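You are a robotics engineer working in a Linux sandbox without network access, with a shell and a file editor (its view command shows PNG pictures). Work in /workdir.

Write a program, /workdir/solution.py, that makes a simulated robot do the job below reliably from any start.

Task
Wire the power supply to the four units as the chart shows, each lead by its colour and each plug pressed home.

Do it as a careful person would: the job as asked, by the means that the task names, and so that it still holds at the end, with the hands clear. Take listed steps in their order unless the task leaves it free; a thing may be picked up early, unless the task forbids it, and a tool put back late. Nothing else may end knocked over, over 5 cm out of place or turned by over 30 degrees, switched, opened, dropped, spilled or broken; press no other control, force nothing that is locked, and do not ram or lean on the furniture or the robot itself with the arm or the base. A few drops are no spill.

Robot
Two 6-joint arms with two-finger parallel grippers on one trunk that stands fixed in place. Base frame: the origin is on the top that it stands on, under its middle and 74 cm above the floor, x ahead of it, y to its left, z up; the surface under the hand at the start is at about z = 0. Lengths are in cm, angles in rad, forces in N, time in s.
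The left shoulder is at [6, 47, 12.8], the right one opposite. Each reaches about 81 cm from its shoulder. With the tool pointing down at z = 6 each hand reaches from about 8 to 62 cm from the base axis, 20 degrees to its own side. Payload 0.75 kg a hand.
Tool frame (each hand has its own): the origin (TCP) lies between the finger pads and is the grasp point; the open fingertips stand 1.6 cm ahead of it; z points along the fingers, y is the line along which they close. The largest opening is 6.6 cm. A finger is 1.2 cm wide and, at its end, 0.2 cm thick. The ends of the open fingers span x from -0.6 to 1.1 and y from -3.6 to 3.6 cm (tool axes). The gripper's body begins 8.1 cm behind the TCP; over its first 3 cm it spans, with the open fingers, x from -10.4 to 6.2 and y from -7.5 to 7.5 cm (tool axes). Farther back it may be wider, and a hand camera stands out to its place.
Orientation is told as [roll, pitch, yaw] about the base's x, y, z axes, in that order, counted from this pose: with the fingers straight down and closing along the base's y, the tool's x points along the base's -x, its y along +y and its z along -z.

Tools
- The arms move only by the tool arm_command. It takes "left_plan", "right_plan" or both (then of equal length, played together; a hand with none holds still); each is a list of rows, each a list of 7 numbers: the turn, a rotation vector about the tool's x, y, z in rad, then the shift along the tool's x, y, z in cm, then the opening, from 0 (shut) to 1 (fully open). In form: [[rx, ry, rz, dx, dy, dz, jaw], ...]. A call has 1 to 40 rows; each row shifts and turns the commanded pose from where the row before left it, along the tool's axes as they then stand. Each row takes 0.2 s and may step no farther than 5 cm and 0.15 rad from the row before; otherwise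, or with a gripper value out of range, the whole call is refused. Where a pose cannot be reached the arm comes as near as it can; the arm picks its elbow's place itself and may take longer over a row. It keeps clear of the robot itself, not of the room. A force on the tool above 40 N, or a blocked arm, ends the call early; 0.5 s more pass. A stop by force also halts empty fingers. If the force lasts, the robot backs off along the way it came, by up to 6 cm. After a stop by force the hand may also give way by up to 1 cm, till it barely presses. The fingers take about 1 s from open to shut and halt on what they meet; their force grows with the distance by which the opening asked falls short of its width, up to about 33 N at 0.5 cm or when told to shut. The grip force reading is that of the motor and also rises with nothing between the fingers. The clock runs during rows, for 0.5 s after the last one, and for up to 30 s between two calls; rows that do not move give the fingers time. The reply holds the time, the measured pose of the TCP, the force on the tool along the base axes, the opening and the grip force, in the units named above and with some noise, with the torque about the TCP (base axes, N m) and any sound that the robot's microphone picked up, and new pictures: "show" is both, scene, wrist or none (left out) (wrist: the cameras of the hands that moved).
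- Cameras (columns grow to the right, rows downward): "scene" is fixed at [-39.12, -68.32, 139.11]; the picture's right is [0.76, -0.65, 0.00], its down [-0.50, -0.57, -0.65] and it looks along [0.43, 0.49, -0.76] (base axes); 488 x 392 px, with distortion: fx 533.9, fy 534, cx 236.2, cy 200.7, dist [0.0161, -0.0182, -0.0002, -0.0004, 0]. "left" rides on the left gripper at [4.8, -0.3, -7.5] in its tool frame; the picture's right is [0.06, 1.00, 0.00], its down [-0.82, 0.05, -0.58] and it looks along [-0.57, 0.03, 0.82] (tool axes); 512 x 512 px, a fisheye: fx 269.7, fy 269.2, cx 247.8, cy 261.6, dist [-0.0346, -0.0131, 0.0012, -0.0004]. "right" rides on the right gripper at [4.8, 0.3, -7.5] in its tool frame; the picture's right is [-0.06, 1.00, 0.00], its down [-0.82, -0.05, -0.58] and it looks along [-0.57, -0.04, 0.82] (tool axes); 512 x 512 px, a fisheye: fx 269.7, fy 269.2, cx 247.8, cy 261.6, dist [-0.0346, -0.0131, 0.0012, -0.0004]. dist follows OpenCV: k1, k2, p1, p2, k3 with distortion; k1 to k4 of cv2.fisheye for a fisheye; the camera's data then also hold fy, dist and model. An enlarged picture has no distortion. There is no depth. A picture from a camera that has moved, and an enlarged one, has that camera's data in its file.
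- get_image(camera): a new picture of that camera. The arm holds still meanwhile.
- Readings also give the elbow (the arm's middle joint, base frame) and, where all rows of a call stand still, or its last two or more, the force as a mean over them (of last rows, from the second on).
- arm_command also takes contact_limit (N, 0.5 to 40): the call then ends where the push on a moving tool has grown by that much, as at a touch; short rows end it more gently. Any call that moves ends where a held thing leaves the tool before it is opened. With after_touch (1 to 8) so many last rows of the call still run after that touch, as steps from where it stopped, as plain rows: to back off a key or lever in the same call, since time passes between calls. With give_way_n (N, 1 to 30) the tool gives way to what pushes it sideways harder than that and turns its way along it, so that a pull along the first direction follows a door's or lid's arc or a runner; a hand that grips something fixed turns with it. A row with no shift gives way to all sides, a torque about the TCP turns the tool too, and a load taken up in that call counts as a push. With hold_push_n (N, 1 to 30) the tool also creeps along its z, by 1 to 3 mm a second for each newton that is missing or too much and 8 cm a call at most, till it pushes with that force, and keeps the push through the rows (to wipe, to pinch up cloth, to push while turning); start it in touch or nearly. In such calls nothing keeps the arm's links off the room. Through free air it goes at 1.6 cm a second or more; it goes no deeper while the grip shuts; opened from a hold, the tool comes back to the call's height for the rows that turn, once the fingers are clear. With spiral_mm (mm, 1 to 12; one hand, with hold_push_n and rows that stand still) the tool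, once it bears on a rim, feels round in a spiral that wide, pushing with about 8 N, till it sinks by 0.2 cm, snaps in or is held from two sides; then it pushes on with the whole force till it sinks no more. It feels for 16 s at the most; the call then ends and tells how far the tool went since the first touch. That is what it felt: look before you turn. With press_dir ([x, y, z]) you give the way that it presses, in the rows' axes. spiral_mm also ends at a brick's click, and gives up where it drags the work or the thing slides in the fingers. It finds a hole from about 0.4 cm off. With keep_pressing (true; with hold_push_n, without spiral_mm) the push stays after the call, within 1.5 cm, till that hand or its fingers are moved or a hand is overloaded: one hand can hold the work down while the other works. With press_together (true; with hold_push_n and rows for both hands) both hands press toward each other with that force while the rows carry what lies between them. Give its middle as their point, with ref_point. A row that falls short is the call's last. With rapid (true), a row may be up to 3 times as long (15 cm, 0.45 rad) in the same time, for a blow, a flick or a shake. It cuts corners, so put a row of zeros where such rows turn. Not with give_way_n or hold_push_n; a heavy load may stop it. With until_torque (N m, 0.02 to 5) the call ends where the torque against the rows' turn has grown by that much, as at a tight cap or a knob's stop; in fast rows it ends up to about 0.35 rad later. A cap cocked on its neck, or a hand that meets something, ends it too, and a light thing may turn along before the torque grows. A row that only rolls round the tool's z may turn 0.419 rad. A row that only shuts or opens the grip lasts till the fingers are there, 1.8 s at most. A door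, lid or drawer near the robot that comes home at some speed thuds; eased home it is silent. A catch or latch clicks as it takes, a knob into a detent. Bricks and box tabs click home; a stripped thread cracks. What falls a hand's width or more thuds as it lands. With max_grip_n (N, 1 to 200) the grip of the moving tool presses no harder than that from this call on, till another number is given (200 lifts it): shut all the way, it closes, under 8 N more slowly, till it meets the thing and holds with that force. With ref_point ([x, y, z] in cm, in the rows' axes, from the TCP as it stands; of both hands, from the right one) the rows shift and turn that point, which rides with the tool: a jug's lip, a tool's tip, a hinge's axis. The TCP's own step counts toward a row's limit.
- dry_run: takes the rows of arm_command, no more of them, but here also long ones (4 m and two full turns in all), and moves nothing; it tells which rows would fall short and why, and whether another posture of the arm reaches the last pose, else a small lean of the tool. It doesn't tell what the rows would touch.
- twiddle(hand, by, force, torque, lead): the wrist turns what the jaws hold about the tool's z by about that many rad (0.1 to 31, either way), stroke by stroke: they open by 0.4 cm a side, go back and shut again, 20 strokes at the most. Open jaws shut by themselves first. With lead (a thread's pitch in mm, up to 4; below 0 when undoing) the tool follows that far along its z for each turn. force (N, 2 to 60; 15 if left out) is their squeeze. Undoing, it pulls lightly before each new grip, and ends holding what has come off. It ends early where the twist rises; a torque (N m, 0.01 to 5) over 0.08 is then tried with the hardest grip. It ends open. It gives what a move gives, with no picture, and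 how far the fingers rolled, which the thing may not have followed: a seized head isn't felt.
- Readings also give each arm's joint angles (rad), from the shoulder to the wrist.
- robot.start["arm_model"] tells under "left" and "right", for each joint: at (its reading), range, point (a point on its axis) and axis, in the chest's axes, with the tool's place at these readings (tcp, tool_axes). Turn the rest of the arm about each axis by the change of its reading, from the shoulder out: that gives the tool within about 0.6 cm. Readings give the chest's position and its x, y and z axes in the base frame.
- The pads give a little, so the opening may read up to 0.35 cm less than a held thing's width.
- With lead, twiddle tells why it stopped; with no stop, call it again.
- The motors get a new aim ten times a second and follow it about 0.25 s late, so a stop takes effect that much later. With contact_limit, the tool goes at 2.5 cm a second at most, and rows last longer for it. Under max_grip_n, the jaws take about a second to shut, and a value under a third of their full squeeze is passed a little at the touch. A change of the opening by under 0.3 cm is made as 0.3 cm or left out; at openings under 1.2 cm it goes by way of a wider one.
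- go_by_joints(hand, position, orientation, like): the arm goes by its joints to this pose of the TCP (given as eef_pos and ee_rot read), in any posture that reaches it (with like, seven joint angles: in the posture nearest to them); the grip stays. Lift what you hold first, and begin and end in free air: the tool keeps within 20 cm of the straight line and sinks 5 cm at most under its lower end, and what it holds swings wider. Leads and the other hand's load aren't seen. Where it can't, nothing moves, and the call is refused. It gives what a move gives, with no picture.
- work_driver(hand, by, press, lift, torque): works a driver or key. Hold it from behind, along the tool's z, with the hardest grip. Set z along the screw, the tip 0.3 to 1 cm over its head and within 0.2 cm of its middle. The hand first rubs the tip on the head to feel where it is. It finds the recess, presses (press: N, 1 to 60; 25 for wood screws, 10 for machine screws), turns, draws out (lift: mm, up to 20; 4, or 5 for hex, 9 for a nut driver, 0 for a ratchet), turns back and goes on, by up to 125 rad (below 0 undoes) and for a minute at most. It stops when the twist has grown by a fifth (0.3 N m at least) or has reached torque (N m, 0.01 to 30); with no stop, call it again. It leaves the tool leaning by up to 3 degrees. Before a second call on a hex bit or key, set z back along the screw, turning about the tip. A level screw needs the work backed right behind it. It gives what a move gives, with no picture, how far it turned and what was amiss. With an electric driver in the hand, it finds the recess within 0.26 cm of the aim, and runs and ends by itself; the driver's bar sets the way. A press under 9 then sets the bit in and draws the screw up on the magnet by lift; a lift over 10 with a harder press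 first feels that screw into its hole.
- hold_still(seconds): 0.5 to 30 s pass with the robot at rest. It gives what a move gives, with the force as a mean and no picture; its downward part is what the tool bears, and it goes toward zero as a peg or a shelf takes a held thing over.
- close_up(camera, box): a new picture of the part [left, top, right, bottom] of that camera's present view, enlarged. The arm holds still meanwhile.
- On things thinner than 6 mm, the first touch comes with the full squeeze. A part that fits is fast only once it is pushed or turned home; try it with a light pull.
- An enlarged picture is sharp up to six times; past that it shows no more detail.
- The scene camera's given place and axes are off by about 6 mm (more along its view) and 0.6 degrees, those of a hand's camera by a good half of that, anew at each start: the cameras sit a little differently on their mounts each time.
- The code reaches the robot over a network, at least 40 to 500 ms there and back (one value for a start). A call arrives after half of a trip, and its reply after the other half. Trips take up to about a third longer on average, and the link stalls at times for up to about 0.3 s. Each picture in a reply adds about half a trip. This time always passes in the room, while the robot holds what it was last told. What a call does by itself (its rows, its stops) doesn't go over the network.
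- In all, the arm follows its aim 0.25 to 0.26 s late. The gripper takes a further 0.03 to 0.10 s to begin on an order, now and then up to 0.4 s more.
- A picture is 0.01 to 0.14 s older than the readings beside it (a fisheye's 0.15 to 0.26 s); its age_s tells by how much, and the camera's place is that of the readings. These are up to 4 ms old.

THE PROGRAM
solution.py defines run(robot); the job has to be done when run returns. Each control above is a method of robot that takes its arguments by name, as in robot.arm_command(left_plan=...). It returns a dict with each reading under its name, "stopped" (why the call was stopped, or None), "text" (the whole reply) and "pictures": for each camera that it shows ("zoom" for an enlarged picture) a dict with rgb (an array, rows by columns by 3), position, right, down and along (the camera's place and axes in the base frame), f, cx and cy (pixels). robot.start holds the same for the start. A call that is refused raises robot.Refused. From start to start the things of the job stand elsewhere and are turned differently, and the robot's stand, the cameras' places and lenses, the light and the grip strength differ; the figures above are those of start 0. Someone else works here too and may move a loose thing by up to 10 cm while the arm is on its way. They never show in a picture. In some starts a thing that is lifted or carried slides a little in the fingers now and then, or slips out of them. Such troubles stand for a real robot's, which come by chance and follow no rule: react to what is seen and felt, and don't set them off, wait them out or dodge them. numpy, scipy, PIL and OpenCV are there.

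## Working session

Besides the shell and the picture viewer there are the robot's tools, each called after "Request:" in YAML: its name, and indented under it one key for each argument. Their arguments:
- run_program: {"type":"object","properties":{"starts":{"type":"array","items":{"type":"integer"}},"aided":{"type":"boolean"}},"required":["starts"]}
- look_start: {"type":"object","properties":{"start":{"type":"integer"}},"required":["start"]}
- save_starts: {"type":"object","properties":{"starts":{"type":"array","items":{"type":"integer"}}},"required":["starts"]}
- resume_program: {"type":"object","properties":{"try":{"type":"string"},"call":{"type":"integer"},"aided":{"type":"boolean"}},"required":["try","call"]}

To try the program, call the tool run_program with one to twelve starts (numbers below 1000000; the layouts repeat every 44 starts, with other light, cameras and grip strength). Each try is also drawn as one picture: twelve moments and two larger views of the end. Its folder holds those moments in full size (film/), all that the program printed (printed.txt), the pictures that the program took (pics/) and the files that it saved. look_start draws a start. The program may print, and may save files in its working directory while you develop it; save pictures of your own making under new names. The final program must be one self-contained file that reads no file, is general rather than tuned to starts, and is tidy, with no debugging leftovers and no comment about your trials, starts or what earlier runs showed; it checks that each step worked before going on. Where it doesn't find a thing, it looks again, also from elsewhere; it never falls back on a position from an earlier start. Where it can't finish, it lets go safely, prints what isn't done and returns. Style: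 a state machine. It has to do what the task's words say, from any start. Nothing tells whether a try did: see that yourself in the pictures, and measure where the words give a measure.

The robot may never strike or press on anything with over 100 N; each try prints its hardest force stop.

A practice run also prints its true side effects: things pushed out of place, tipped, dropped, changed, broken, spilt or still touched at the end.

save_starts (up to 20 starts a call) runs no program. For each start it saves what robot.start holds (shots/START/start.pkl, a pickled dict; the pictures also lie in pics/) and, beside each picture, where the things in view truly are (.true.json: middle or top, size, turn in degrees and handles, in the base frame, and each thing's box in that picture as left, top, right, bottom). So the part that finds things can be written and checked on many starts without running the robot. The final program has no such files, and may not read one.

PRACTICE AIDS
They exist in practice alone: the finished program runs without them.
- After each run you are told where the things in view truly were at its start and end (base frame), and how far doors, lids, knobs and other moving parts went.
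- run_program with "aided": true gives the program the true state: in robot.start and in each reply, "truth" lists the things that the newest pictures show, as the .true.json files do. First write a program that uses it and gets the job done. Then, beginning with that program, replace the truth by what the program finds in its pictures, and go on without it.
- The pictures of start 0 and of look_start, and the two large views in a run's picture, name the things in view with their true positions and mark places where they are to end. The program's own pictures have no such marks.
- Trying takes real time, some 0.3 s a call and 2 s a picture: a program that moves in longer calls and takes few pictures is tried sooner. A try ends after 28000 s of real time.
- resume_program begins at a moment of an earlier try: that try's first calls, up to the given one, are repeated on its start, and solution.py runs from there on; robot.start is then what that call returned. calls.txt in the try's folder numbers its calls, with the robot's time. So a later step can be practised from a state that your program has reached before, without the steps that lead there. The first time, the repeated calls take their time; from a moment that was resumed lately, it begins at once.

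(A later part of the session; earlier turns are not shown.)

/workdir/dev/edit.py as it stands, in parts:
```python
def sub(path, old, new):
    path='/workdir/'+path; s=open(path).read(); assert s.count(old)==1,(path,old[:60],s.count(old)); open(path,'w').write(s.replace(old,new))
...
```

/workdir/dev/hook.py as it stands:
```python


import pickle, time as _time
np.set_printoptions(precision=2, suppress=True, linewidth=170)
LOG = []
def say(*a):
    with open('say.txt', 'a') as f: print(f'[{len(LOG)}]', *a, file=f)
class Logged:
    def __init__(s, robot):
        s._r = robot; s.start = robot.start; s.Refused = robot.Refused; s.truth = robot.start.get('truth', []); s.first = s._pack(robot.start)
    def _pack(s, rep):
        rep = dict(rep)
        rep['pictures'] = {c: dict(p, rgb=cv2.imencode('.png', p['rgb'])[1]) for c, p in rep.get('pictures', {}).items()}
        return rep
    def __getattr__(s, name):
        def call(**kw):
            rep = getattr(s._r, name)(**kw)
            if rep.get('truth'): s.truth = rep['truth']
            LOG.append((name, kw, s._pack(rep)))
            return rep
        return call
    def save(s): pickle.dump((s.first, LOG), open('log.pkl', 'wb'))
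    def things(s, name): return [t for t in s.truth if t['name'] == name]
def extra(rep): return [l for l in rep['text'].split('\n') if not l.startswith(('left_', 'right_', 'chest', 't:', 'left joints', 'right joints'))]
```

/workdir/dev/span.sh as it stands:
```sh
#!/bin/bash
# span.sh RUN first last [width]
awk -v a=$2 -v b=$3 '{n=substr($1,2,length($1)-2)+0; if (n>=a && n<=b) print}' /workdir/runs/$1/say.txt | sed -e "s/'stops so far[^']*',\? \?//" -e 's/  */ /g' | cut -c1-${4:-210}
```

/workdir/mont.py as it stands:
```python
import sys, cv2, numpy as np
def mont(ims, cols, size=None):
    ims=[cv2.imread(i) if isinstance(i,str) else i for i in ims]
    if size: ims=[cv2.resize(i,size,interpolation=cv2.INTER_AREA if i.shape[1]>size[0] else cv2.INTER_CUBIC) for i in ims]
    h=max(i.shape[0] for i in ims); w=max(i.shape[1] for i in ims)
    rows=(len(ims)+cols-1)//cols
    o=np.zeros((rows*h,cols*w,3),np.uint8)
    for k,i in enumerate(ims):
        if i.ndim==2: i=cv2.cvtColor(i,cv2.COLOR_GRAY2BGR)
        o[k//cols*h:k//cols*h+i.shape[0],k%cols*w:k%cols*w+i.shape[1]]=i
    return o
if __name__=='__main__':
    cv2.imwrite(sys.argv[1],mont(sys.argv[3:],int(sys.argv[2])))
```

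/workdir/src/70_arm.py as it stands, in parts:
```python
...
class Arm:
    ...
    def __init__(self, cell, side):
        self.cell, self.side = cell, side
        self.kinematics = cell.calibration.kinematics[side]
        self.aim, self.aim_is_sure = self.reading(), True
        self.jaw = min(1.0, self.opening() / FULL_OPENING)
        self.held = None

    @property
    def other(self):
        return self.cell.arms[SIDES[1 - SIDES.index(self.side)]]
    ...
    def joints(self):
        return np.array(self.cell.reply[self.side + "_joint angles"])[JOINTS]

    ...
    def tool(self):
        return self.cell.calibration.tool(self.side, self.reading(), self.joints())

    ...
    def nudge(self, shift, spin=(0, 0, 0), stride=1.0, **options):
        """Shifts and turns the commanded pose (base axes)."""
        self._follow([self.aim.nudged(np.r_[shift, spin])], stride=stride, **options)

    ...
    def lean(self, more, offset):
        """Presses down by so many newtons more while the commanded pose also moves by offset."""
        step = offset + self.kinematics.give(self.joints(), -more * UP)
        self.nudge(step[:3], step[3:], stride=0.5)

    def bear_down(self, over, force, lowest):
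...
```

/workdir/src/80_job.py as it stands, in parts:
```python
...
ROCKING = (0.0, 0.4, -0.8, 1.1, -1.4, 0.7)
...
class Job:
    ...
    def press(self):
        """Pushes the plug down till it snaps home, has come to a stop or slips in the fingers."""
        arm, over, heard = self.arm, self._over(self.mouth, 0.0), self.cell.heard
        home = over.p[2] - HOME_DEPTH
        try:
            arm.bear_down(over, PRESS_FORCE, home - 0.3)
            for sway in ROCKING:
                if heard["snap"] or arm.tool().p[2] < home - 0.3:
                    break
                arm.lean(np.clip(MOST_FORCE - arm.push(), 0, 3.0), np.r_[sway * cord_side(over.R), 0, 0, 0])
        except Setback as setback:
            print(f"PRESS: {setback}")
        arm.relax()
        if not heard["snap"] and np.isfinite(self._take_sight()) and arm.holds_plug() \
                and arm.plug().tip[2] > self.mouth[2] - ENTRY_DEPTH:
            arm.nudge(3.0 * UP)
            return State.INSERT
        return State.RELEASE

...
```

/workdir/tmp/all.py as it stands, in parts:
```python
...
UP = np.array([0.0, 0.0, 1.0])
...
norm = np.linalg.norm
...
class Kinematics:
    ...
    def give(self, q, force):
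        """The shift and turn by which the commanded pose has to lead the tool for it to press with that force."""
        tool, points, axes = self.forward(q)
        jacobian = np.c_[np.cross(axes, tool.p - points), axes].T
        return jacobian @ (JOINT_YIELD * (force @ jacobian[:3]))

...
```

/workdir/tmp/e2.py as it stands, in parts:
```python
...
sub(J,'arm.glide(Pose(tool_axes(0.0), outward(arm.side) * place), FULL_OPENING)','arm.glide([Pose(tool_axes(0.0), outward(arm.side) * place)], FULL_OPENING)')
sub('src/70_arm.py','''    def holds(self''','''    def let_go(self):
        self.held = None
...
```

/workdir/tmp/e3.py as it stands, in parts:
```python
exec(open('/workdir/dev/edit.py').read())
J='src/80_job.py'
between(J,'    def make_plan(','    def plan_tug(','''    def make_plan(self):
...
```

```bash
cd /workdir && cat dev/load.py && ls runs/037_start25 && cat runs/037_start25/printed.txt | tail -20 && ./dev/span.sh 037_start25 490 562 200 | grep -E "TRUE|HEARD|==|SETBACK"
```

```text
import glob,pickle,sys,json,time
sys.path.insert(0,'/workdir')
exec(compile(''.join(open(f).read() for f in sorted(glob.glob('/workdir/src/*.py'))),'/workdir/tmp/all.py','exec'))
open('/workdir/tmp/all.py','w').write(''.join(open(f).read() for f in sorted(glob.glob('/workdir/src/*.py'))))
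from mont import mont
np.set_printoptions(precision=2,suppress=True,linewidth=170)
def read_pose(r,h): return Pose(Rotation.from_euler('xyz',r[h+'_ee_rot']).as_matrix()@FINGERS_DOWN,r[h+'_eef_pos'])
def truth(rep,name): return [t for t in rep.get('truth',[]) if t['name']==name]
def base_pose(t): return Pose(turn(UP*rad(t['yaw'])),[*t['centre'][:2],0])
def load_run(f):
    d=pickle.load(open(f'/workdir/runs/{f}/log.pkl','rb'))
    def unpack(r):
        r=dict(r); r['pictures']={c:dict(p,rgb=cv2.imdecode(p['rgb'],1) if p['rgb'].ndim<3 else p['rgb']) for c,p in r.get('pictures',{}).items()}; return r
    if isinstance(d,tuple): return unpack(d[0]),[(n,kw,unpack(r)) for n,kw,r in d[1]]
    return unpack(d[0][1]),[(t,{},unpack(r)) for t,r in d[1:]]
class Fake:
    def __init__(s,start): s.start=start
def draw_plug(view,plug,im=None,colour=None):
    im=view.rgb[...,::-1].copy() if im is None else im
    if colour: im[np.abs(view.colour_depth(colour))<.5]=(255,0,255)
    pts,_,tr=plug_outline(plug.centre[None],plug.axis[None],view.pose.p)
    for p,t,s in zip(view.pixels(pts[0]),tr[0],view.shows(pts[0])): cv2.circle(im,tuple(np.round(p*16).astype(int).tolist()),20,(0,255,0) if t and s else (0,0,255),-1,cv2.LINE_AA,4)
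    for a in (PIN_TIP,RELIEF_END): cv2.circle(im,tuple(np.round(view.pixels(plug.at(a))*16).astype(int).tolist()),30,(255,255,0),-1,cv2.LINE_AA,4)
    return im
def replay_views(f,cell,side='left',learn=True):
    """views of a logged run: list of (index, view, truth, tool)"""
    first,log=load_run(f); out=[]; a=cell.arms[side]; last=None
    for i,(n,kw,r) in enumerate(log):
        if side+'_eef_pos' in r: cell.reply=r
        for c,p in r['pictures'].items():
            if c==side:
                v=cell._hand_view(a,p); v.marks=cell._sight_base(a,v); last=v
            elif c=='zoom' and kw.get('camera')==side:
                v=View(p,cell.calibration.mount(side),a.opening(),last.light); v.pose=last.pose; v.marks=last.marks
            else: continue
            out.append((i+1,v,r.get('truth',[]),a.tool()))
    return out
_RUNS={}
def at_calls(run,idx):
    """cell as calibrated before these calls, and their views"""
    if run not in _RUNS: _RUNS[run]=(pickle.load(open(f'/workdir/runs/{run}/log.pkl','rb')),pickle.load(open(f'/workdir/runs/{run}/snaps.pkl','rb')))
    (first,log),snaps=_RUNS[run]
    un=lambda r:dict(r,pictures={c:dict(p,rgb=cv2.imdecode(p['rgb'],1)) for c,p in r['pictures'].items()})
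    cell=Cell(Fake(un(first))); s=([s for s in snaps if s['calls']<=idx[0]] or snaps[:1])[-1]
    cell.calibration.x,cell.calibration.cov=s['x'].copy(),s['cov'].copy(); cell.room.chart=Pose(*s['chart']); cell.room.seated.update(s['seated'])
    for c,v in s['loose'].items(): cell.room.loose[c]=[Plug(*p) for p in v]
    views=[]
    for i in idx:
        r=un(log[i-1][2]); cell.reply=next(x[2] for x in log[i-1::-1] if 'left_eef_pos' in x[2])
        (c,p),=r['pictures'].items(); a=cell.arms[c]; v=cell._hand_view(a,p); v.marks=cell._sight_base(a,v); views.append(v)
    return cell,views,r.get('truth',[])
def finds(run):
    """(colour, [look call indices]) of each look_round in find_plugs"""
    import re; out=[]; state=None; cur=[]
    for l in open(f'/workdir/runs/{run}/say.txt'):
        m=re.match(r'\[(\d+)\] (.*)',l)
        if not m: continue
        if m[2].startswith('== '): state=m[2].split()[1:3]; cur=[]
        elif m[2].startswith('look') and state[0]=='find_plugs': cur.append(int(m[1]))
        elif m[2].startswith('  note') and cur: out.append((state[1],cur)); cur=[]
    return out
calls.txt
film
film.png
log.pkl
pics
printed.txt
say.txt
snaps.pkl
solution.py
PICK: the left arm was stopped
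[490] loose [53.37 37.82 0.64] ax[ 0.77 0.63 -0.08] s0.97 inhand [0.12 0.26 8.36] F 6.3 TRUE [40.0, 22.9, 6.1] y72 t3 [53.3, 38.2, 0.7] y-49 t90
[492] loose [53.41 37.83 0.64] ax[ 0.78 0.62 -0.12] s0.97 inhand [0.78 0.51 4.23] F 2.0 TRUE [40.0, 22.9, 6.1] y72 t3 [53.3, 38.2, 0.7] y-49 t90
[494] loose [53.46 37.82 0.64] ax[ 0.77 0.64 -0.07] s0.97 inhand [0.06 0.04 2.94] F 1.7 TRUE [40.0, 22.9, 6.1] y72 t3 [53.3, 38.2, 0.7] y-49 t90
[498] loose [53.38 37.78 0.64] ax[ 0.76 0.65 -0.02] s0.96 inhand [ 0.06 -0.02 1.45] F 2.8 TRUE [40.0, 22.9, 6.2] y70 t5 [53.3, 38.2, 0.7] y-49 t90
[500] == carry red t=656 wall=1798
[501] == insert red t=663 wall=1827
[503] held [0.01 0.02 1.53] ax[0.87 0.01 0.48] s0.96 change 0.12 world [31.38 9.15 9.49] ax[-0. 0.02 -1. ] s0.96 tip [0.1 0.32 2.67] TRUE [40.0, 22.9, 6.2] y70 t4 [31.5, 9.3, 9.4] y158 t1
[506] held [-0.01 0.02 1.56] ax[0.9 0.01 0.44] s0.96 change 0.08 world [31.42 9.01 8.3 ] ax[-0.04 -0.02 -1. ] s0.96 tip [0.05 0.12 1.57] TRUE [40.0, 22.9, 6.2] y70 t4 [31.5, 9.2, 8.2] y158 t1
[536] == insert red t=691 wall=1962
[538] held [0.04 0.03 1.48] ax[0.95 0.01 0.3 ] s0.93 change 0.43 world [30.92 8.92 8.2 ] ax[-0.14 -0.04 -0.99] s0.93 tip [-0.7 -0.05 1.29] TRUE [40.0, 22.9, 6.2] y69 t4 [31.1, 9.1, 8.2] y156 t9
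[541] held [0.03 0.02 1.5 ] ax[0.96 0.01 0.29] s0.86 change 0.01 world [31.41 8.92 9.56] ax[-0.01 -0.03 -1. ] s0.86 tip [ 0.01 -0.07 2.62] TRUE [40.0, 22.9, 6.2] y69 t4 [31.6, 9.1, 9.5] y156 t2
[549] == press red t=700 wall=2005
[551] HEARD snap
[553] == release red t=704 wall=2024
[556] == choose_lead red t=708 wall=2038
[556] == verify red t=708 wall=2038
[560] == choose_lead red t=714 wall=2051
[560] == verify red t=714 wall=2051
[560] == finish red t=714 wall=2051
```

```bash
cd /workdir && cat build.sh && ls dev && cat dev/rows.py
```

```text
#!/bin/bash
# build.sh [python lines]  -> traced dev build;  build.sh final -> clean build
cd /workdir
if [ "$1" = final ]; then cat src/*.py > solution.py; else cat src/*.py dev/hook.py dev/trace.py > solution.py; for l in "$@"; do echo "$l" >> solution.py; done; fi
python -m pyflakes solution.py 2>/dev/null | head; python -c "import ast;ast.parse(open('solution.py').read())"
bites.py
brief.sh
carries.py
common.py
e1.py
e10.py
e11.py
e2.py
e3.py
e4.py
e5.py
e6.py
e7.py
e8.py
e9.py
ed.py
edit.py
geo.py
hook.py
landings.py
layouts.py
lib0.py
load.py
misses.py
pics.py
raise.py
relays.py
rows.py
span.sh
t_base.py
t_cal.py
t_chart.py
t_col.py
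t_cord.py
t_dim.py
t_edge.py
t_feas.py
t_fing.py
t_give.py
t_held.py
t_heldeval.py
t_heldset.py
t_heldshow.py
t_hook.py
t_map.py
t_pair.py
t_plug.py
t_seek.py
t_shape.py
t_sharp.py
t_slack.py
t_snd.py
t_stiff.py
t_tac.py
t_time.py
t_why.py
t_x.py
trace.py
x_foot.py
x_heave.py
x_land.py
# python dev/rows.py run first last : commanded path of these calls
exec(open('/workdir/dev/load.py').read())
first,d=pickle.load(open(f'/workdir/runs/{sys.argv[1]}/log.pkl','rb'))
for i in range(int(sys.argv[2]),int(sys.argv[3])+1):
    n,kw,r=d[i-1]; prev=next(x[2] for x in d[i-2::-1] if 'left_eef_pos' in x[2])
    side=next((s for s in SIDES if s+'_plan' in kw),None)
    print(i,n,side,{k:v for k,v in kw.items() if not k.endswith('_plan')})
    if side:
        p=reading_of(prev,side)
        for k,row in enumerate(kw[side+'_plan']):
            p=p@Pose(turn(row[:3]),row[3:6])
            if k%int(sys.argv[4] if len(sys.argv)>4 else 1)==0 or k==len(kw[side+'_plan'])-1: print('    ',k+1,p.p,'z',p.R[:,2],'x',p.R[:,0])
    if 'left_eef_pos' in r:
        for s in ([side] if side else SIDES): print('  ->',s,r[s+'_eef_pos'],'F',r[s+'_contact_force'],'M',r[s+'_moment'],'q',r[s+'_joint angles'],r['stopped'])
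```

```bash
cd /workdir && cat > dev/homes.py <<'EOF'
# python dev/homes.py runs... : last known true state of each plug
import sys,pickle,glob
import numpy as np
for pat in sys.argv[1:]:
  for d in sorted(glob.glob(f'/workdir/runs/{pat}*')):
    try: first,log=pickle.load(open(d+'/log.pkl','rb'))
    except Exception as e: print(d,e); continue
    last={}
    for n,kw,r in log:
        for t in r.get('truth',[]):
            if 'plug' in t['name']: last[t['name'],tuple(np.round(np.array(t['centre'][:2])/1.5))]=t
    r=[x[2] for x in log if x[2].get('truth')][-1]
    ts=[t for t in r['truth'] if 'plug' in t['name']]
    print(d.split('/')[-1],' | '.join(f"{t['name'][:3]} {t['centre'][2]} t{t.get('tilt',0)}" for t in ts))
print(ts[0]); print([t['name'] for t in r['truth']])
EOF
python dev/homes.py 037_ 02[5-9]_
```

```text
037_start20 red 6.0 t0 | red 6.0 t1 | blu 6.0 t1 | blu 6.0 t1 | yel 6.0 t3 | yel 6.0 t1 | gre 6.0 t1 | gre 6.0 t1
037_start21 red 6.0 t0 | red 6.1 t1 | blu 6.0 t1 | blu 6.0 t1 | yel 6.0 t1 | yel 6.0 t2 | gre 6.0 t1 | gre 6.0 t1
037_start22 red 6.0 t2 | red 6.0 t0 | blu 6.0 t1 | blu 6.0 t1 | yel 6.0 t1 | yel 6.0 t1 | gre 6.0 t1 | gre 6.0 t1
037_start23 red 6.0 t1 | red 6.0 t1 | blu 6.1 t1 | blu 6.0 t0 | yel 6.0 t1 | yel 6.0 t1 | gre 6.0 t1 | gre 6.0 t1
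037_start24 red 6.0 t1 | red 6.0 t1 | blu 6.0 t1 | blu 6.0 t1 | yel 6.0 t0 | yel 6.0 t2 | gre 6.0 t1 | gre 6.0 t1
037_start25 red 6.2 t4 | red 6.0 t1 | blu 6.0 t1 | blu 6.0 t1 | yel 6.0 t2 | yel 6.0 t1 | gre 6.0 t2 | gre 6.0 t1
037_start26 red 6.0 t1 | red 6.0 t1 | blu 6.0 t0 | blu 6.0 t1 | yel 6.0 t0 | yel 6.0 t0 | gre 0.8 t84 | gre 6.0 t1
037_start27 red 6.0 t2 | red 6.0 t1 | blu 6.0 t0 | blu 6.0 t1 | yel 6.0 t0 | yel 6.0 t2 | gre 6.0 t0 | gre 6.0 t1
037_start28 red 6.0 t3 | red 6.0 t0 | blu 6.0 t0 | blu 6.0 t1 | yel 6.0 t1 | yel 6.0 t1 | gre 6.0 t1 | gre 6.0 t1
037_start29 red 6.0 t1 | red 6.0 t0 | blu 6.0 t1 | blu 6.0 t0 | yel 6.0 t0 | yel 6.0 t1 | gre 6.0 t1 | gre 6.0 t0
025_start10 red 6.0 t1 | red 6.0 t0 | blu 6.0 t0 | blu 6.0 t0 | yel 6.0 t1 | yel 6.0 t1 | gre 6.0 t0 | gre 6.0 t1
025_start13 red 0.6 t90 | red 0.7 t90 | blu 6.0 t0 | blu 6.0 t0 | yel 6.0 t3 | yel 6.0 t1 | gre 3.7 t91
025_start6 red 6.0 t3 | red 6.0 t1 | blu 6.1 t3 | blu 1.1 t68 | yel 6.0 t0 | yel 6.0 t1 | gre 6.0 t1 | gre 1.5 t54
025_start7 red 2.5 t54 | red 2.7 t44 | blu 6.0 t1 | blu 6.0 t1 | yel 6.0 t1 | yel 6.0 t2 | gre 6.0 t3
026_start0 red 0.7 t90 | red 0.7 t90 | blu 0.7 t90 | blu 0.7 t89 | yel 0.6 t90 | yel 0.6 t90 | gre 0.7 t90 | gre 0.7 t90
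027_start1 red 6.0 t0 | red 6.0 t1 | blu 6.0 t1 | blu 6.0 t1 | yel 6.0 t0 | yel 6.0 t1 | gre 6.0 t0 | gre 6.0 t1
027_start11 red 0.6 t90 | red 6.0 t0 | blu 6.0 t1 | blu 6.0 t2 | yel 6.0 t1 | yel 6.1 t3 | gre 6.0 t0 | gre 6.0 t1
027_start12 red 6.0 t1 | red 6.0 t4 | blu 6.0 t0 | blu 6.0 t1 | yel 6.0 t1 | yel 6.0 t2 | gre 6.0 t3 | gre 6.0 t3
027_start13 red 0.7 t90 | red 0.7 t90 | blu 6.0 t0 | blu 6.0 t1 | yel 6.0 t2 | yel 6.0 t0 | gre 6.0 t3 | gre 3.6 t91
027_start14 red 6.0 t0 | red 6.0 t1 | blu 6.0 t1 | blu 6.0 t1 | yel 6.0 t1 | yel 6.0 t1 | gre 6.0 t1 | gre 6.0 t1
027_start17 red 6.0 t1 | red 6.0 t0 | blu 6.0 t0 | blu 6.0 t0 | yel 6.0 t1 | yel 6.0 t1 | gre 6.0 t1 | gre 6.0 t1
027_start18 red 6.0 t1 | red 6.0 t0 | blu 6.0 t0 | blu 6.0 t0 | yel 6.0 t0 | yel 6.0 t1 | gre 6.0 t0 | gre 6.0 t1
027_start19 red 0.7 t90 | red 2.6 t90 | blu 0.7 t90 | blu 0.7 t90 | yel 0.7 t90 | yel 0.7 t90 | gre 0.7 t90 | gre 0.7 t90
027_start2 red 6.0 t2 | red 6.0 t1 | blu 6.0 t1 | blu 6.0 t0 | yel 6.0 t1 | yel 6.0 t1 | gre 6.0 t1 | gre 6.0 t1
027_start5 red 6.0 t1 | red 6.0 t3 | blu 0.7 t90 | blu 0.7 t90 | yel 6.0 t1 | yel 6.0 t1 | gre 0.7 t90 | gre 0.7 t90
027_start7 red 0.7 t90 | red 0.7 t90 | blu 0.7 t90 | blu 0.7 t90 | yel 6.2 t49 | yel 6.0 t2 | gre 0.7 t90 | gre 0.7 t90
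027_start8 red 6.0 t1 | red 6.0 t2 | blu 6.0 t1 | blu 6.0 t0 | yel 6.0 t1 | yel 6.0 t1 | gre 6.0 t1 | gre 6.0 t1
/workdir/runs/028_start7 [Errno 2] No such file or directory: '/workdir/runs/028_start7/log.pkl'
029_start5 red 9.4 t2 | red 1.1 t65 | blu 0.7 t90 | blu 0.7 t90 | yel 0.7 t90 | yel 0.7 t90
{'name': 'red plug', 'centre': [29.8, 10.1, 9.4], 'size': [1.3, 1.3, 4.6], 'yaw': -141.0, 'tilt': 2, 'foot_top_z': [7.1, 11.8]}
['red lead', 'red plug', 'red plug', 'blue lead', 'blue plug', 'blue plug', 'yellow lead', 'yellow plug', 'yellow plug', 'green lead', 'machine base', 'wiring chart', 'probe holder']
```

View /workdir/runs/037_start25/film.png

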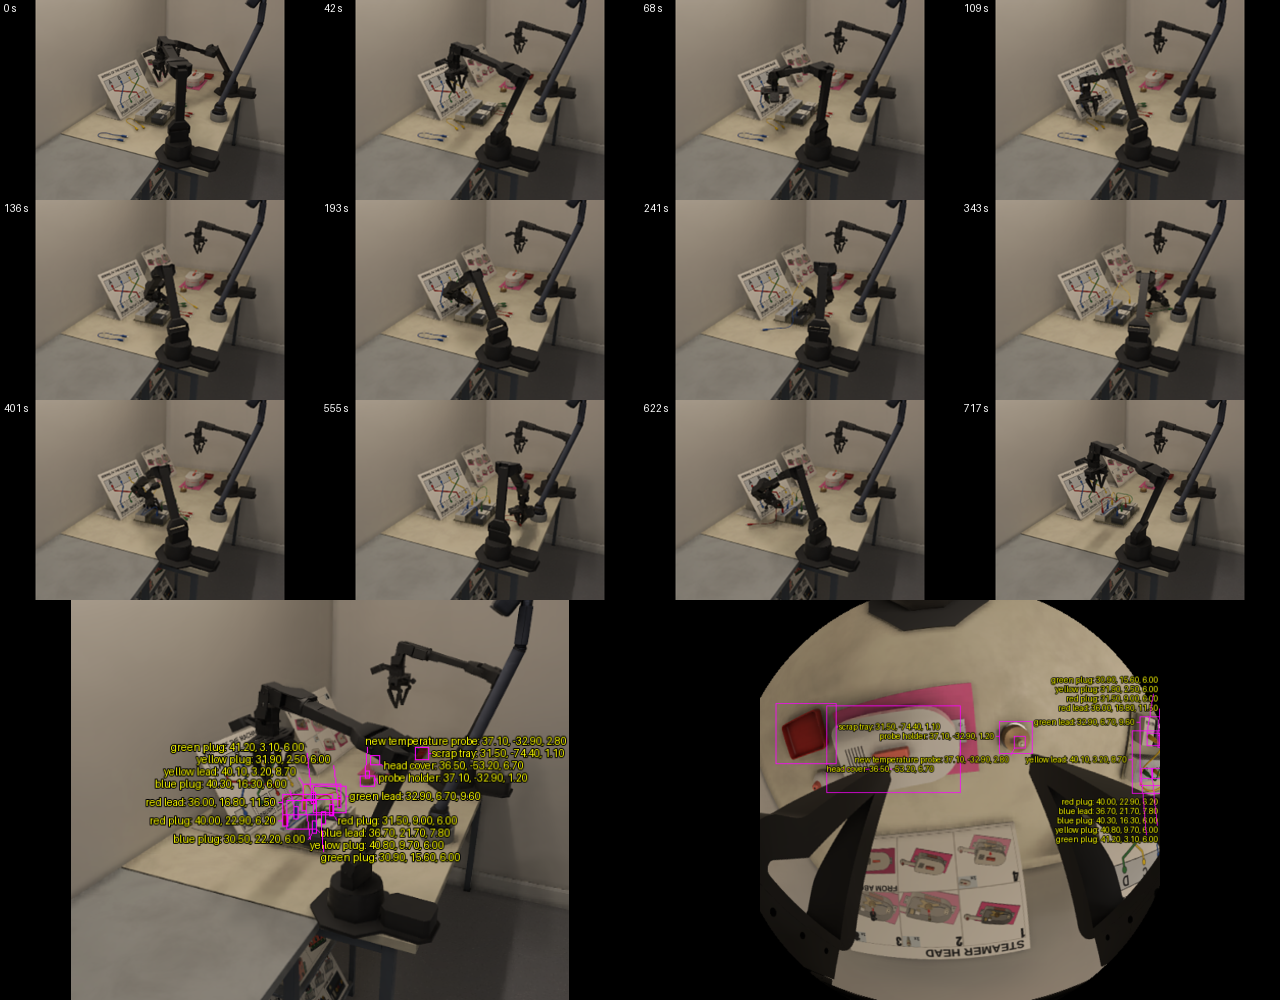

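```bash
cd /workdir && cat > dev/presses.py <<'EOF'
# each press: forces, where the snap came, and the true height after
import sys,re,glob,pickle
import numpy as np
for pat in sys.argv[1:]:
  for d in sorted(glob.glob(f'/workdir/runs/{pat}*')):
    try: first,log=pickle.load(open(d+'/log.pkl','rb'))
    except Exception: continue
    cur=None
    for l in open(d+'/say.txt'):
        m=re.match(r'\[(\d+)\]\s+(.*)',l)
        if not m: continue
        i,s=int(m[1]),m[2]
        if s.startswith('== press'): cur=[]; colour=s.split()[2]
        elif cur is not None and s.startswith('HEARD'): cur.append('*')
        elif cur is not None and s.startswith('nudge'):
            v=re.findall(r'\[([^\]]*)\]',s); cur.append(f"{float(v[1].split()[2]):.2f}/{float(v[2].split()[2]):.0f}")
        elif cur is not None and s.startswith('== '):
            r=log[i-1][2]; j=i
            while 'left_eef_pos' not in log[j-1][2]: j-=1
            tools=[np.array(log[j-1][2][h+'_eef_pos']) for h in ('left','right')]
            z=None
            for n,kw,r in log[i:]:
                ts=[t for t in r.get('truth',[]) if t['name']==colour+' plug' and min(np.linalg.norm(p-t['centre']) for p in tools)<4]
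                if ts and r['pictures']: z=(ts[0]['centre'][2],ts[0].get('tilt',0),ts[0].get('foot_top_z')); break
            print(d.split('/')[-1],i,colour[:3],z,' '.join(cur)); cur=None
EOF
python dev/presses.py 037_ > tmp/p.txt; grep -v "(6.0" tmp/p.txt; echo; grep "(6.0" tmp/p.txt | cut -c5-170 | head -60; grep -n "HOME_DEPTH *=\|HOME_DEPTH," src/*.py | head -3
```

```text
037_start21 262 gre (6.4, 4, [4.0, 8.7]) -0.41/15 -0.52/21 -0.52/22 -0.54/24 -0.63/30 -0.86/24
037_start21 421 red (6.1, 3, [3.7, 8.5]) -0.47/19 -0.57/20 * -0.79/22
037_start23 147 red (6.4, 5, [4.0, 8.8]) -0.48/20 -0.57/20 -0.65/21 -0.70/22 -1.07/22 -1.36/23
037_start23 419 blu (6.1, 2, [3.8, 8.5]) -0.75/17 * -0.88/23
037_start25 453 red (6.2, 3, [3.9, 8.6]) -0.45/15 -0.64/18 -0.66/23 -0.95/24 -1.26/26
037_start25 480 red (6.1, 3, [3.7, 8.5]) -0.61/8 -0.62/15 -0.62/19 -0.62/24 -0.62/25 * -0.73/27
037_start27 550 red (6.3, 2, [3.9, 8.6]) -0.59/20 -0.62/21 -0.68/25 -0.70/29 -0.71/31 -0.73/33 -0.74/30 -0.74/33
037_start28 341 red (6.1, 3, [3.8, 8.5]) -0.48/20 -0.71/22 -0.96/22 -1.35/27
037_start29 387 gre (6.2, 4, [3.8, 8.6]) -0.66/18 -0.69/25 -0.73/26 -0.83/31 -0.91/25

start20 130 red (6.0, 1, [3.7, 8.3]) -0.42/18 * -0.85/19 -0.86/23
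start20 199 red (6.0, 0, [3.7, 8.3]) -0.59/15 -0.75/19 -0.90/18 * -1.30/21
start20 240 yel (6.0, 0, [3.7, 8.3]) * -0.88/15 -0.92/20 -0.92/25
start20 280 yel (6.0, 0, [3.7, 8.3]) * -0.91/13 -0.92/21 -0.92/22
start20 325 blu (6.0, 0, [3.7, 8.3]) -0.51/16 * -0.88/14 -0.93/21 -0.93/24
start20 409 blu (6.0, 2, [3.6, 8.3]) * -0.90/11 -0.93/20 -0.95/23
start20 456 gre (6.0, 0, [3.7, 8.3]) -0.43/18 * -0.89/20 -0.89/23
start20 496 gre (6.0, 1, [3.6, 8.3]) -0.82/19 -0.82/20 -0.81/26
start21 61 yel (6.0, 0, [3.7, 8.3]) * -0.75/12 -0.94/19 -0.96/22
start21 104 yel (6.0, 0, [3.7, 8.3]) * -0.88/12 -0.91/19 -0.91/20 -0.93/25
start21 144 blu (6.0, 0, [3.7, 8.3]) -0.46/17 * -0.84/16 -0.94/24
start21 178 blu (6.0, 0, [3.7, 8.3]) * -0.91/15 -0.92/20 -0.93/25
start21 289 gre (6.0, 0, [3.7, 8.3]) -0.45/6 -0.47/12 * -0.82/16 -0.86/23
start21 325 gre (6.0, 0, [3.7, 8.3]) -0.49/19 * -0.91/18 -1.18/21 -1.20/24
start21 461 red (6.0, 0, [3.7, 8.3]) * -0.93/11 -0.95/18 -0.96/24
start22 93 yel (6.0, 1, [3.7, 8.3]) * -0.88/15 -0.89/22
start22 132 yel (6.0, 1, [3.6, 8.3]) * -0.93/14 -0.94/21 -0.94/24
start22 169 blu (6.0, 0, [3.7, 8.3]) * -0.85/12 -0.93/17 -0.98/25
start22 206 blu (6.0, 0, [3.7, 8.3]) -0.56/16 * -0.93/19 -0.93/22
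start22 270 gre (6.0, 0, [3.7, 8.3]) * -0.87/16 -0.93/21
start22 314 gre (6.0, 1, [3.7, 8.3]) * -1.02/15 -1.02/22
start22 386 red (6.0, 1, [3.7, 8.3]) -0.54/19 -0.76/19 * -0.97/20 -0.99/26
start22 490 red (6.0, 2, [3.6, 8.3]) -0.52/18 * -0.94/16 -0.94/24
start23 173 red (6.0, 2, [3.6, 8.4]) -0.44/1 -0.44/6 -0.44/12 -0.49/20 * -0.87/20
start23 215 red (6.0, 0, [3.7, 8.3]) -0.66/15 * -0.87/19 -0.94/24
start23 253 yel (6.0, 0, [3.7, 8.3]) -0.96/15 -1.02/22
start23 293 yel (6.0, 1, [3.6, 8.3]) * -0.96/15 -0.97/21
start23 335 blu (6.0, 0, [3.7, 8.3]) -0.43/17 * -0.87/16 -0.88/24
start23 457 gre (6.0, 0, [3.7, 8.3]) * -1.28/14
start23 522 gre (6.0, 1, [3.6, 8.3]) -0.38/18 -0.43/21 -0.51/22 * -0.96/23
start24 70 yel (6.0, 1, [3.7, 8.3]) -0.54/20 * -0.93/18 -0.94/23
start24 110 yel (6.0, 2, [3.6, 8.4]) -0.44/18 -0.49/21 * -0.90/23
start24 174 blu (6.0, 1, [3.6, 8.3]) -0.50/15 * -0.88/16 -0.91/25
start24 211 blu (6.0, 2, [3.6, 8.3]) -0.79/12 * -0.95/18 -0.96/22
start24 273 gre (6.0, 0, [3.7, 8.3]) -0.44/18 * -0.87/20 -0.87/23
start24 306 gre (6.0, 1, [3.7, 8.3]) -0.91/19 -0.92/22
start24 364 red (6.0, 2, [3.6, 8.4]) -0.50/20 * -0.92/18 -0.92/25
start24 401 red (6.0, 1, [3.6, 8.3]) -0.78/15 * -0.96/20 -0.96/23
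start25 82 yel (6.0, 0, [3.7, 8.3]) * -0.80/17 -0.83/24
start25 126 yel (6.0, 1, [3.6, 8.3]) * -0.75/16 -0.75/23
start25 164 blu (6.0, 1, [3.7, 8.3]) -0.58/12 * -0.80/17 -0.84/23
start25 197 blu (6.0, 1, [3.6, 8.3]) * -0.85/12 -0.86/22
start25 296 gre (6.0, 1, [3.6, 8.3]) -0.54/19 -0.63/22 * -1.02/19
start25 366 gre (6.0, 2, [3.6, 8.3]) * -1.13/17 -1.17/23
start25 553 red (6.0, 1, [3.6, 8.3]) -0.50/19 * -0.94/19 -1.04/22
start26 120 yel (6.0, 3, [3.6, 8.4]) * -0.92/17 -0.92/23
start26 154 yel (6.0, 0, [3.7, 8.3]) -0.63/20 * -1.04/19 -1.03/24
start26 194 blu (6.0, 1, [3.7, 8.3]) -0.70/14 * -0.94/16 -0.93/23
start26 227 blu (6.0, 2, [3.6, 8.3]) -0.60/13 * -1.00/16 -1.00/23
start26 286 gre (6.0, 0, [3.7, 8.3]) -0.52/22 * -0.96/20
start26 507 red (6.0, 1, [3.7, 8.3]) * -0.85/14 -0.89/23
start26 551 red (6.0, 1, [3.6, 8.3]) * -0.92/13 -0.93/22
start27 120 yel (6.0, 1, [3.6, 8.3]) * -0.92/12 -1.04/18 -1.11/21
start27 162 yel (6.0, 2, [3.6, 8.4]) * -0.92/16 -0.93/23
start27 199 blu (6.0, 1, [3.7, 8.3]) * -0.93/11 -0.94/20 -0.95/26
start27 279 blu (6.0, 2, [3.6, 8.4]) -0.52/17 * -0.93/19 -0.94/23
start27 342 gre (6.0, 1, [3.6, 8.3]) -0.42/19 * -0.84/21
start27 389 gre (6.0, 1, [3.6, 8.3]) -0.50/19 * -0.91/20 -0.91/26
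start27 480 red (6.0, 1, [3.7, 8.3]) -0.38/17 * -0.81/21 -0.81/24
start27 576 red (6.0, 2, [3.6, 8.4]) -0.57/1 -0.58/8 -0.68/12 * -0.85/16 -0.86/22
src/40_plug.py:11:BODY_RADIUS, CORD_RADIUS, HOME_DEPTH = BODY[1, 1], CORD[0, 1], PIN_TIP - BODY_FRONT
```

```bash
cd /workdir && python - <<'EOF'
exec(open('dev/edit.py').read())
sub('src/70_arm.py','''        step = offset + self.kinematics.give(self.joints(), -more * UP)
        self.nudge(step[:3], step[3:], stride=0.5)
''','''        step, height = offset + self.kinematics.give(self.joints(), -more * UP), self.tool().p[2]
        self.nudge(step[:3], step[3:], stride=0.5)
        self.sinking = self.tool().p[2] < height - 0.05
''')
sub('src/70_arm.py','''        self.held = None

    @property
    def other''','''        self.held, self.sinking = None, False

    @property
    def other''')
sub('src/80_job.py','''        """Pushes the plug down till it snaps home, has come to a stop or slips in the fingers."""''','''        """Pushes the plug down till it has snapped home and sinks no more, or else slips in the fingers."""''')
sub('src/80_job.py','''            for sway in ROCKING:
                if heard["snap"] or arm.tool().p[2] < home - 0.3:
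                    break
''','''            for step, sway in enumerate(ROCKING):
                gap = arm.tool().p[2] - home
                if gap < -0.3 or heard["snap"] and not arm.sinking and (gap < 0.07 or step > 2):
                    break
''')
EOF
./dev/brief.sh 037_start26 190 | sed -n '8,80p'
```

```text
[127] plan left 58 cost 4.3 yellow [11.25 4.71 1.1 ] C 
[161] plan left 52 cost 5.6 blue [31.67 48.54 0.53] PUMP 
[178] landing [36.58 37.03 0.64] cs 10 bearing 60
[179] landed TRUE [27.6, 22.6, 9.9] y107 t2 [38.9, 39.7, 1.1] y-33 t65
[201] plan left 52 cost 3.7 blue [39.73 39.4 0.72] B 
[236] plan right 90 cost 6.5 green [ 15.64 -20.6 0.57] [ 4.03 -20.66 0.64] 
[257] plan right 44 cost 12.3 green [ 4.1 -20.59 0.48] D 
[271] landing [ 40.55 -14.1 0.64] cs 21 bearing -80
[272] landed TRUE [46.3, -13.9, 1.1] y-37 t65 [37.4, 2.7, 10.3] y109 t1
[312] plan right 70 cost 16.8 green [ 47. -13.63 0.75] [ 37.7 -17.22 0.64] overhang 13.3 
[320] !! SETBACK relay the right arm has no free way []
[322] !! SETBACK relay the right arm has no free way []
[324] !! SETBACK relay the right arm has no free way []
[332] plan left 36 cost 19.4 green [45.58 -0.9 1.82] BRUSH 
[335] !! SETBACK pick the green plug lies too close to something []
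[343] plan right 105 cost 31.2 green [43.39 -3.35 1.68] [ 37.78 -17.19 0.64] 
[377] plan right 105 cost 30.7 green [40. -5.4 1.04] [ 37.82 -17.16 0.64] 
[411] plan right 105 cost 30.7 green [40.17 -5.47 1. ] [ 37.83 -17.15 0.64] 
[445] plan right 105 cost 32.4 green [40.37 -6.01 0.92] [ 37.82 -17.18 0.64] 
[475] plan right 52 cost 14.9 red [ 18.69 -12.75 0.59] LAMP 
[492] landing [28.37 -7.66 0.64] cs 20 bearing -90
[493] landed TRUE [32.5, -12.0, 1.1] y152 t66 [27.8, 8.9, 10.1] y117 t1
[514] plan right 105 cost 30.0 red [ 34.51 -13.2 1.16] [10.28 9.25 0.64] 
[516] !! SETBACK pick the red plug is not where it was []
[523] plan left 44 cost 11.6 red [ 34.76 -13.55 0.94] A 
[559] plan right 105 cost 30.7 green [39.61 -6. 0.62] [25. -9.95 0.64] 
[599] plan right 105 cost 33.6 green [36.34 -3.54 0.58] [25.01 -9.95 0.64] 
[638] plan right 64 cost 10.7 green [36.2 -4.06 1.18] BRUSH 
[656] !! SETBACK pick the fingers meet something beside the green plug []
[664] plan right 58 cost 9.5 green [36.26 -4.08 1.29] BRUSH 
[688] !! SETBACK pick the green plug keeps moving away []
[695] plan right 64 cost 14.1 green [36.04 -4.02 0.97] BRUSH 
[721] !! SETBACK pick the green plug keeps moving away []
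[734] plan right 105 cost 17.8 green [36.02 -3.99 0.85] [25.02 -9.86 0.64] overhang 4.3 
[761] plan right 105 cost 32.4 green [33.2 -3.55 0.73] [24.99 -9.92 0.64] 
[804] plan right 105 cost 16.5 green [35.56 -3.09 0.86] [ 23.63 -11.37 0.64] overhang 9.3 
[812] !! SETBACK pinch_cord the fingers did not close on the green cord alone []
[815] == verify green t=1454 wall=3046
[820] == verify green t=1465 wall=3067
[821] wall 3073
```

```bash
cd /workdir && cat src/67_tactics.py
```

```text
# ---------------------------------------------------------------- planning for a lead

# A plug that is held this high and leans bends its cord to the lower side; the twin hangs free, this far aside.
HANG_HEIGHT, HANG_ASIDE = 31.0, 6.5
# The cord keeps that bend, so the plug comes down to its socket in the plane of its lean. The ways of doing so: the
# lean, how far from the socket the twin meets the table, and the cost. The cord then draws the twin in a little.
DESCENTS, LANDING_REACH = np.array([(rad(50), 24.0, 0.0), (rad(30), 24.0, 0.6), (rad(50), 20.5, 1.2)]), 17.0
RELAY_COST, UNIT_OPENING, UNIT_GRIP_DEPTH = 7.0, 6.2, 1.2
Plan = namedtuple("Plan", "cost side plug grasp socket spot lift overhang", defaults=(None, None, None, 0.0))
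Delivery = namedtuple("Delivery", "cost seat descent twin", defaults=(None, None))
Lift = namedtuple("Lift", "cost side grip tilt")


def awkwardness(angle):
    """Grasps near this angle keep the hand off the cord and give its camera a good view of pin and socket."""
    return ((angle - rad(52)) / rad(14 if angle < rad(52) else 9)) ** 2


def hanging_length(lean):
    """From the middle of a plug that leans so far from upright down to the tip of its hanging twin."""
    return CORD_LENGTH + 2 * PIN_TIP + RELIEF_END * np.cos(lean) - 6 * (1 - np.sin(lean / 2))


def descending(held, home, R, bearings, ways, share):
    """The tool's axes and places with that share of each descent still to go; R are its axes with the plug at home."""
    leans, reaches = ways[:, :1], ways[:, 1:2]
    R = Rotation.from_rotvec(share * leans * np.cross(UP, level(bearings))).as_matrix() @ R
    end = home.centre + (HOVER + 2.5) * UP
    start = end * [1, 1, 0] + (reaches - HANG_ASIDE) * level(bearings) + hanging_length(leans) * UP
    return R, end + share * (start - end) - R @ held.centre


class Tactics:
    """Decides which arm takes which plug of a lead, and whether to a socket or first to a handier spot."""

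    def __init__(self, room, colour, sockets, foot=None):
        self.room, self.colour, self.sockets, self.foot = room, colour, sockets, foot
        self.open = [number for number in sockets if number not in room.seated]
        self.kinematics = room.calibration.kinematics
        self.cleared, self.spots, self.landings = room.supposing(colour, []), {}, {}

    def _partner(self, number):
        return sum(self.sockets) - number

    def _crowding(self, places):
        """The cost of letting a plug lie at each of the places."""
        free = self.cleared.distance(places + BODY_RADIUS * UP)
        cost = 4 * np.clip(1 - (free - 3) / 5, 0, 1) ** 2 + 3 * np.clip(1 - self.cleared.to_cords(places) / 5, 0, 1)
        return np.where((free > 3) & self.room.on_bench(places), cost, np.inf)

    def _seatings(self, planner, number, held):
        partner = self._partner(number)
        return planner.seatings(number, held, partner if partner in planner.room.seated else None)

    def _readiness(self, room, places, headings, numbers):
        """The cost of getting a plug that lies so into one of the sockets, straight away or by way of a relay."""
        best = np.full(len(places), 20.0)
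        for planner in (Planner(room, kinematics) for kinematics in self.kinematics.values()):
            for angle in SEATING_ANGLES[2:]:
                grasping = planner.lying_costs(places, headings, angle) + awkwardness(angle)
                for number in numbers:
                    costs, R, p = self._seatings(planner, number, lying_grasp(angle)[1])
                    if self._partner(number) in room.seated:
                        costs = costs + carrying_cost(room.socket(self._partner(number)), places[:, None],
                                                      -level(headings)[:, None], p, cord_side(R))
                    best = np.minimum(best, grasping + costs.min(axis=-1))
            for angle in rad([90, -90]):
                best = np.minimum(best, planner.lying_costs(places, headings, angle) + RELAY_COST)
        return best

    # ------------------------------------------------------------ straight to a socket

    def _landings(self, number):
        """The best places and headings for the twin while the first plug goes into that socket, and their costs.

        They keep the cord stretched, as a slack loop topples and drags the twin along, and allow for its straying."""
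        bearings = np.arange(36) * np.pi / 18

        def ring(reach, swing=0.0):
            return self.room.socket(number) * [1, 1, 0] + reach * level(bearings + swing)

        places = ring(LANDING_REACH)
        costs = self._crowding(places) + 0.4 * np.minimum(self._crowding(ring(DESCENTS[0, 1])), 8) \
            + sum(1.5 * np.clip(1 - self.room.to_base(ring(13.0, swing) + UP) / 3, 0, 1) for swing in (-0.4, 0, 0.4))
        free = np.isfinite(costs)
        skews = rad([-40, -20, 0, 20, 40])
        ready = self._readiness(self.room.supposing(self.colour, [], number), np.repeat(places[free], 5, axis=0),
                                (bearings[free, None] + skews).ravel(), [self._partner(number)])
        costs[free] += 0.6 * ready.reshape(-1, 5).mean(axis=1)
        best = np.argsort(costs)[:16]
        return places[best], bearings[best], costs[best]

    def deliveries(self, side, tool, held, number):
        """Tool poses for seating the held plug and, if its twin hangs from it, for coming down; the best first."""
        planner = Planner(self.cleared, self.kinematics[side])
        costs, R, p = self._seatings(planner, number, held)
        if len(self.open) == 1:
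            costs += carrying_cost(self.room.socket(self._partner(number)), tool.p, cord_side(tool.R), p, cord_side(R))
        if len(self.open) == 1 or np.isinf(costs.min()):
            return [Delivery(costs[k], Pose(R[k], p[k])) for k in np.argsort(costs) if np.isfinite(costs[k])]
        if number not in self.landings:
            self.landings[number] = self._landings(number)
        k, j, way = np.indices((len(R), len(self.landings[number][0]), len(DESCENTS))).reshape(3, -1)
        places, bearings, landing_costs = (values[j] for values in self.landings[number])
        skews = np.abs(wrapped(bearings - heading_of(cord_side(R[k]))))
        stages = [descending(held, self.room.home(number), R[k], bearings, DESCENTS[way], share)
                  for share in (1.0, 0.75, 0.5, 0.25, 0.0)]
        stages.insert(0, (stages[0][0], stages[0][1] * [1, 1, 0] + HANG_HEIGHT * UP))
        totals = costs[k] + landing_costs + DESCENTS[way, 2] * (1 + skews) + 0.5 * skews ** 2 + winding_cost(skews)
        likely = np.argsort(totals + 0.15 * sum(planner.strain(*stage) for stage in stages))[:30]
        cords = self.cleared.cords()
        totals = totals[likely] + 0.15 * sum(planner.cost(axes[likely], at[likely], cords=cords, room=1.5)
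                                             for axes, at in stages)
        return sorted((Delivery(total, Pose(R[k[n]], p[k[n]]), [Pose(axes[n], at[n]) for axes, at in stages],
                                Plug(places[n] + BODY_RADIUS * UP, level(bearings[n])))
                       for n, total in zip(likely, totals) if np.isfinite(total)), key=by_cost)

    def _grasps(self, plugs, angles):
        for side, plug in itertools.product(SIDES, plugs):
            for grasp in Planner(self.room, self.kinematics[side]).grasps(plug, angles):
                yield side, plug, grasp

    def direct_plans(self):
        """Plans for seating a plug straight away, which takes a deep grasp."""
        plans = []
        for side, plug, grasp in self._grasps(self.room.loose[self.colour], SEATING_ANGLES):
            held = plug.moved(grasp.pose.inverse())
            for number in self.open if bite(held) > 0.48 else ():
                plans += [Plan(grasp.cost + awkwardness(grasp.angle) + delivery.cost, side, plug, grasp, number)
                          for delivery in self.deliveries(side, grasp.pose, held, number)[:1]]
        return plans

    # ------------------------------------------------------------ to another spot on the table

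    def _spots(self, plug):
        """Places and headings within the cord's easy reach, and the cost of laying the plug down so.

        A cord that runs round a foot is drawn out till it is too short for that. One that arches from a seated twin
        swings the plug into line, however it was laid."""
        end = (self.room.twin(self.colour, plug) or plug).at(RELIEF_END)
        reaches = [12.0, 15.0, 18.0, 20.0] if self.foot is None else [18.0, 21.0, 24.0]
        bearings, reach = (values.ravel() for values in np.meshgrid(np.arange(24) * np.pi / 12, reaches))
        places, skews = end * [1, 1, 0] + reach[:, None] * level(bearings), rad([-75, -50, -25, 0, 25, 50, 75])
        costs = self._crowding(places) + 0.15 * np.abs(reach - 18)
        free = np.isfinite(costs)
        places, headings = np.repeat(places[free], len(skews), axis=0), (bearings[free, None] + skews).ravel()
        moved, turned = norm(places - plug.centre, axis=1), angle_between(level(headings), plug.axis)
        costs = (costs[free, None] + 0.5 * np.abs(skews)).ravel() + 0.04 * moved + 0.3 * turned
        costs[moved < 6 if len(self.open) == 1 else (moved < 4) & (turned < 0.7)] = np.inf
        if self.foot is not None:
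            detour = norm(end - self.foot) + norm(places + RELIEF_END * level(headings) - self.foot, axis=1)
            spare = np.clip(CORD_LENGTH + 2 - detour, 0, None)
            return places, headings, costs + np.where(spare < 4, 1.5 * spare, np.inf)
        ready = self._readiness(self.cleared, places, headings, self.open)
        if len(self.open) == 1:
            ready = np.repeat(ready.reshape(-1, len(skews)) @ [0, 0.12, 0.23, 0.3, 0.23, 0.12, 0], len(skews))
        return places, headings, costs + ready

    def resting_place(self, side, plug, angle, overhang=0.0):
        """The cost of the best spot for a plug that is grasped at that angle, so far behind it, and the plug there."""
        if plug not in self.spots:
            self.spots[plug] = self._spots(plug)
        places, headings, costs = self.spots[plug]
        planner = Planner(self.cleared, self.kinematics[side])
        costs = costs + planner.lying_costs(places - overhang * level(headings), headings, angle)
        if not np.isfinite(costs).any():
            return np.inf, None
        k = np.argmin(costs)
        return costs[k], Plug(places[k] + BODY_RADIUS * UP, level(headings[k]))

    def relay_plans(self):
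        plans = []
        for side, plug, grasp in self._grasps(self.room.loose[self.colour], CARRYING_ANGLES):
            cost, spot = self.resting_place(side, plug, grasp.angle)
            plans += [] if spot is None else [Plan(grasp.cost + cost, side, plug, grasp, spot=spot)]
        return plans

    def tugging_plans(self, plug, run, usable):
        """Plans for moving the plug by its cord, which runs so from it and may be taken at the usable points."""
        plans = []
        for k in np.flatnonzero(usable[1:12]) + 1:
            piece, overhang = Plug(run[k], run[k - 1] - run[k + 1]), k - RELIEF_END
            for side, _, grasp in self._grasps([piece], CARRYING_ANGLES[1:]):
                cost, spot = self.resting_place(side, plug, grasp.angle, overhang)
                if spot is not None:
                    plans.append(Plan(grasp.cost + cost + 0.4 * k, side, plug, grasp, spot=spot, overhang=overhang))
        return plans

    # ------------------------------------------------------------ out from behind a foot

    def _lifts(self):
        """Holds on a unit that tilt the foot off the table: a front foot about the rear ones, a rear foot sideways."""
        base = self.room.calibration.base()
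        x, y, _ = base.local(self.foot)
        column = np.sign(x) * COLUMNS[-1]
        place, hinge, height = ([-column, -7.9], [x, -y, 0], 1.8) if y < 0 else ([column, -2.1], [-x, y, 0], 1.2)
        lever = np.array([x, y, 0]) - hinge
        R = turn(np.cross(lever, UP) * height / (lever @ lever))
        tilt = Pose(R, hinge - R @ hinge)
        for side, yaw, pitch in itertools.product(SIDES, rad([90, -90]), rad([-40, -20, 0, 20, 40])):
            R = tool_axes(yaw, pitch)
            grip = Pose(R, np.r_[place, TOP - UNIT_GRIP_DEPTH / 2] - (FINGERTIP - UNIT_GRIP_DEPTH / 2) * R[:, 2])
            poses = stacked([(base @ grip).shifted(height * UP) for height in (2.5, APPROACH)])
            cost = Planner(self.room, self.kinematics[side]).cost(*poses, UNIT_OPENING, self.room.cords()).sum()
            if np.isfinite(cost):
                yield Lift(cost + 2 * pitch ** 2, side, grip, tilt)

    def freeing_plans(self):
        """Plans in which one hand tilts the base while the other draws the lead out."""
        plans, lifts = [], sorted(self._lifts(), key=by_cost)
        for lift in itertools.chain(*([lift for lift in lifts if lift.side == side][:2] for side in SIDES)):
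            room = self.room.beside(self.kinematics[lift.side], self.room.calibration.base() @ lift.grip)
            plans += [plan._replace(cost=plan.cost + lift.cost, lift=lift)
                      for plan in Tactics(room, self.colour, self.sockets, self.foot).relay_plans()
                      if plan.side != lift.side]
        return plans
```

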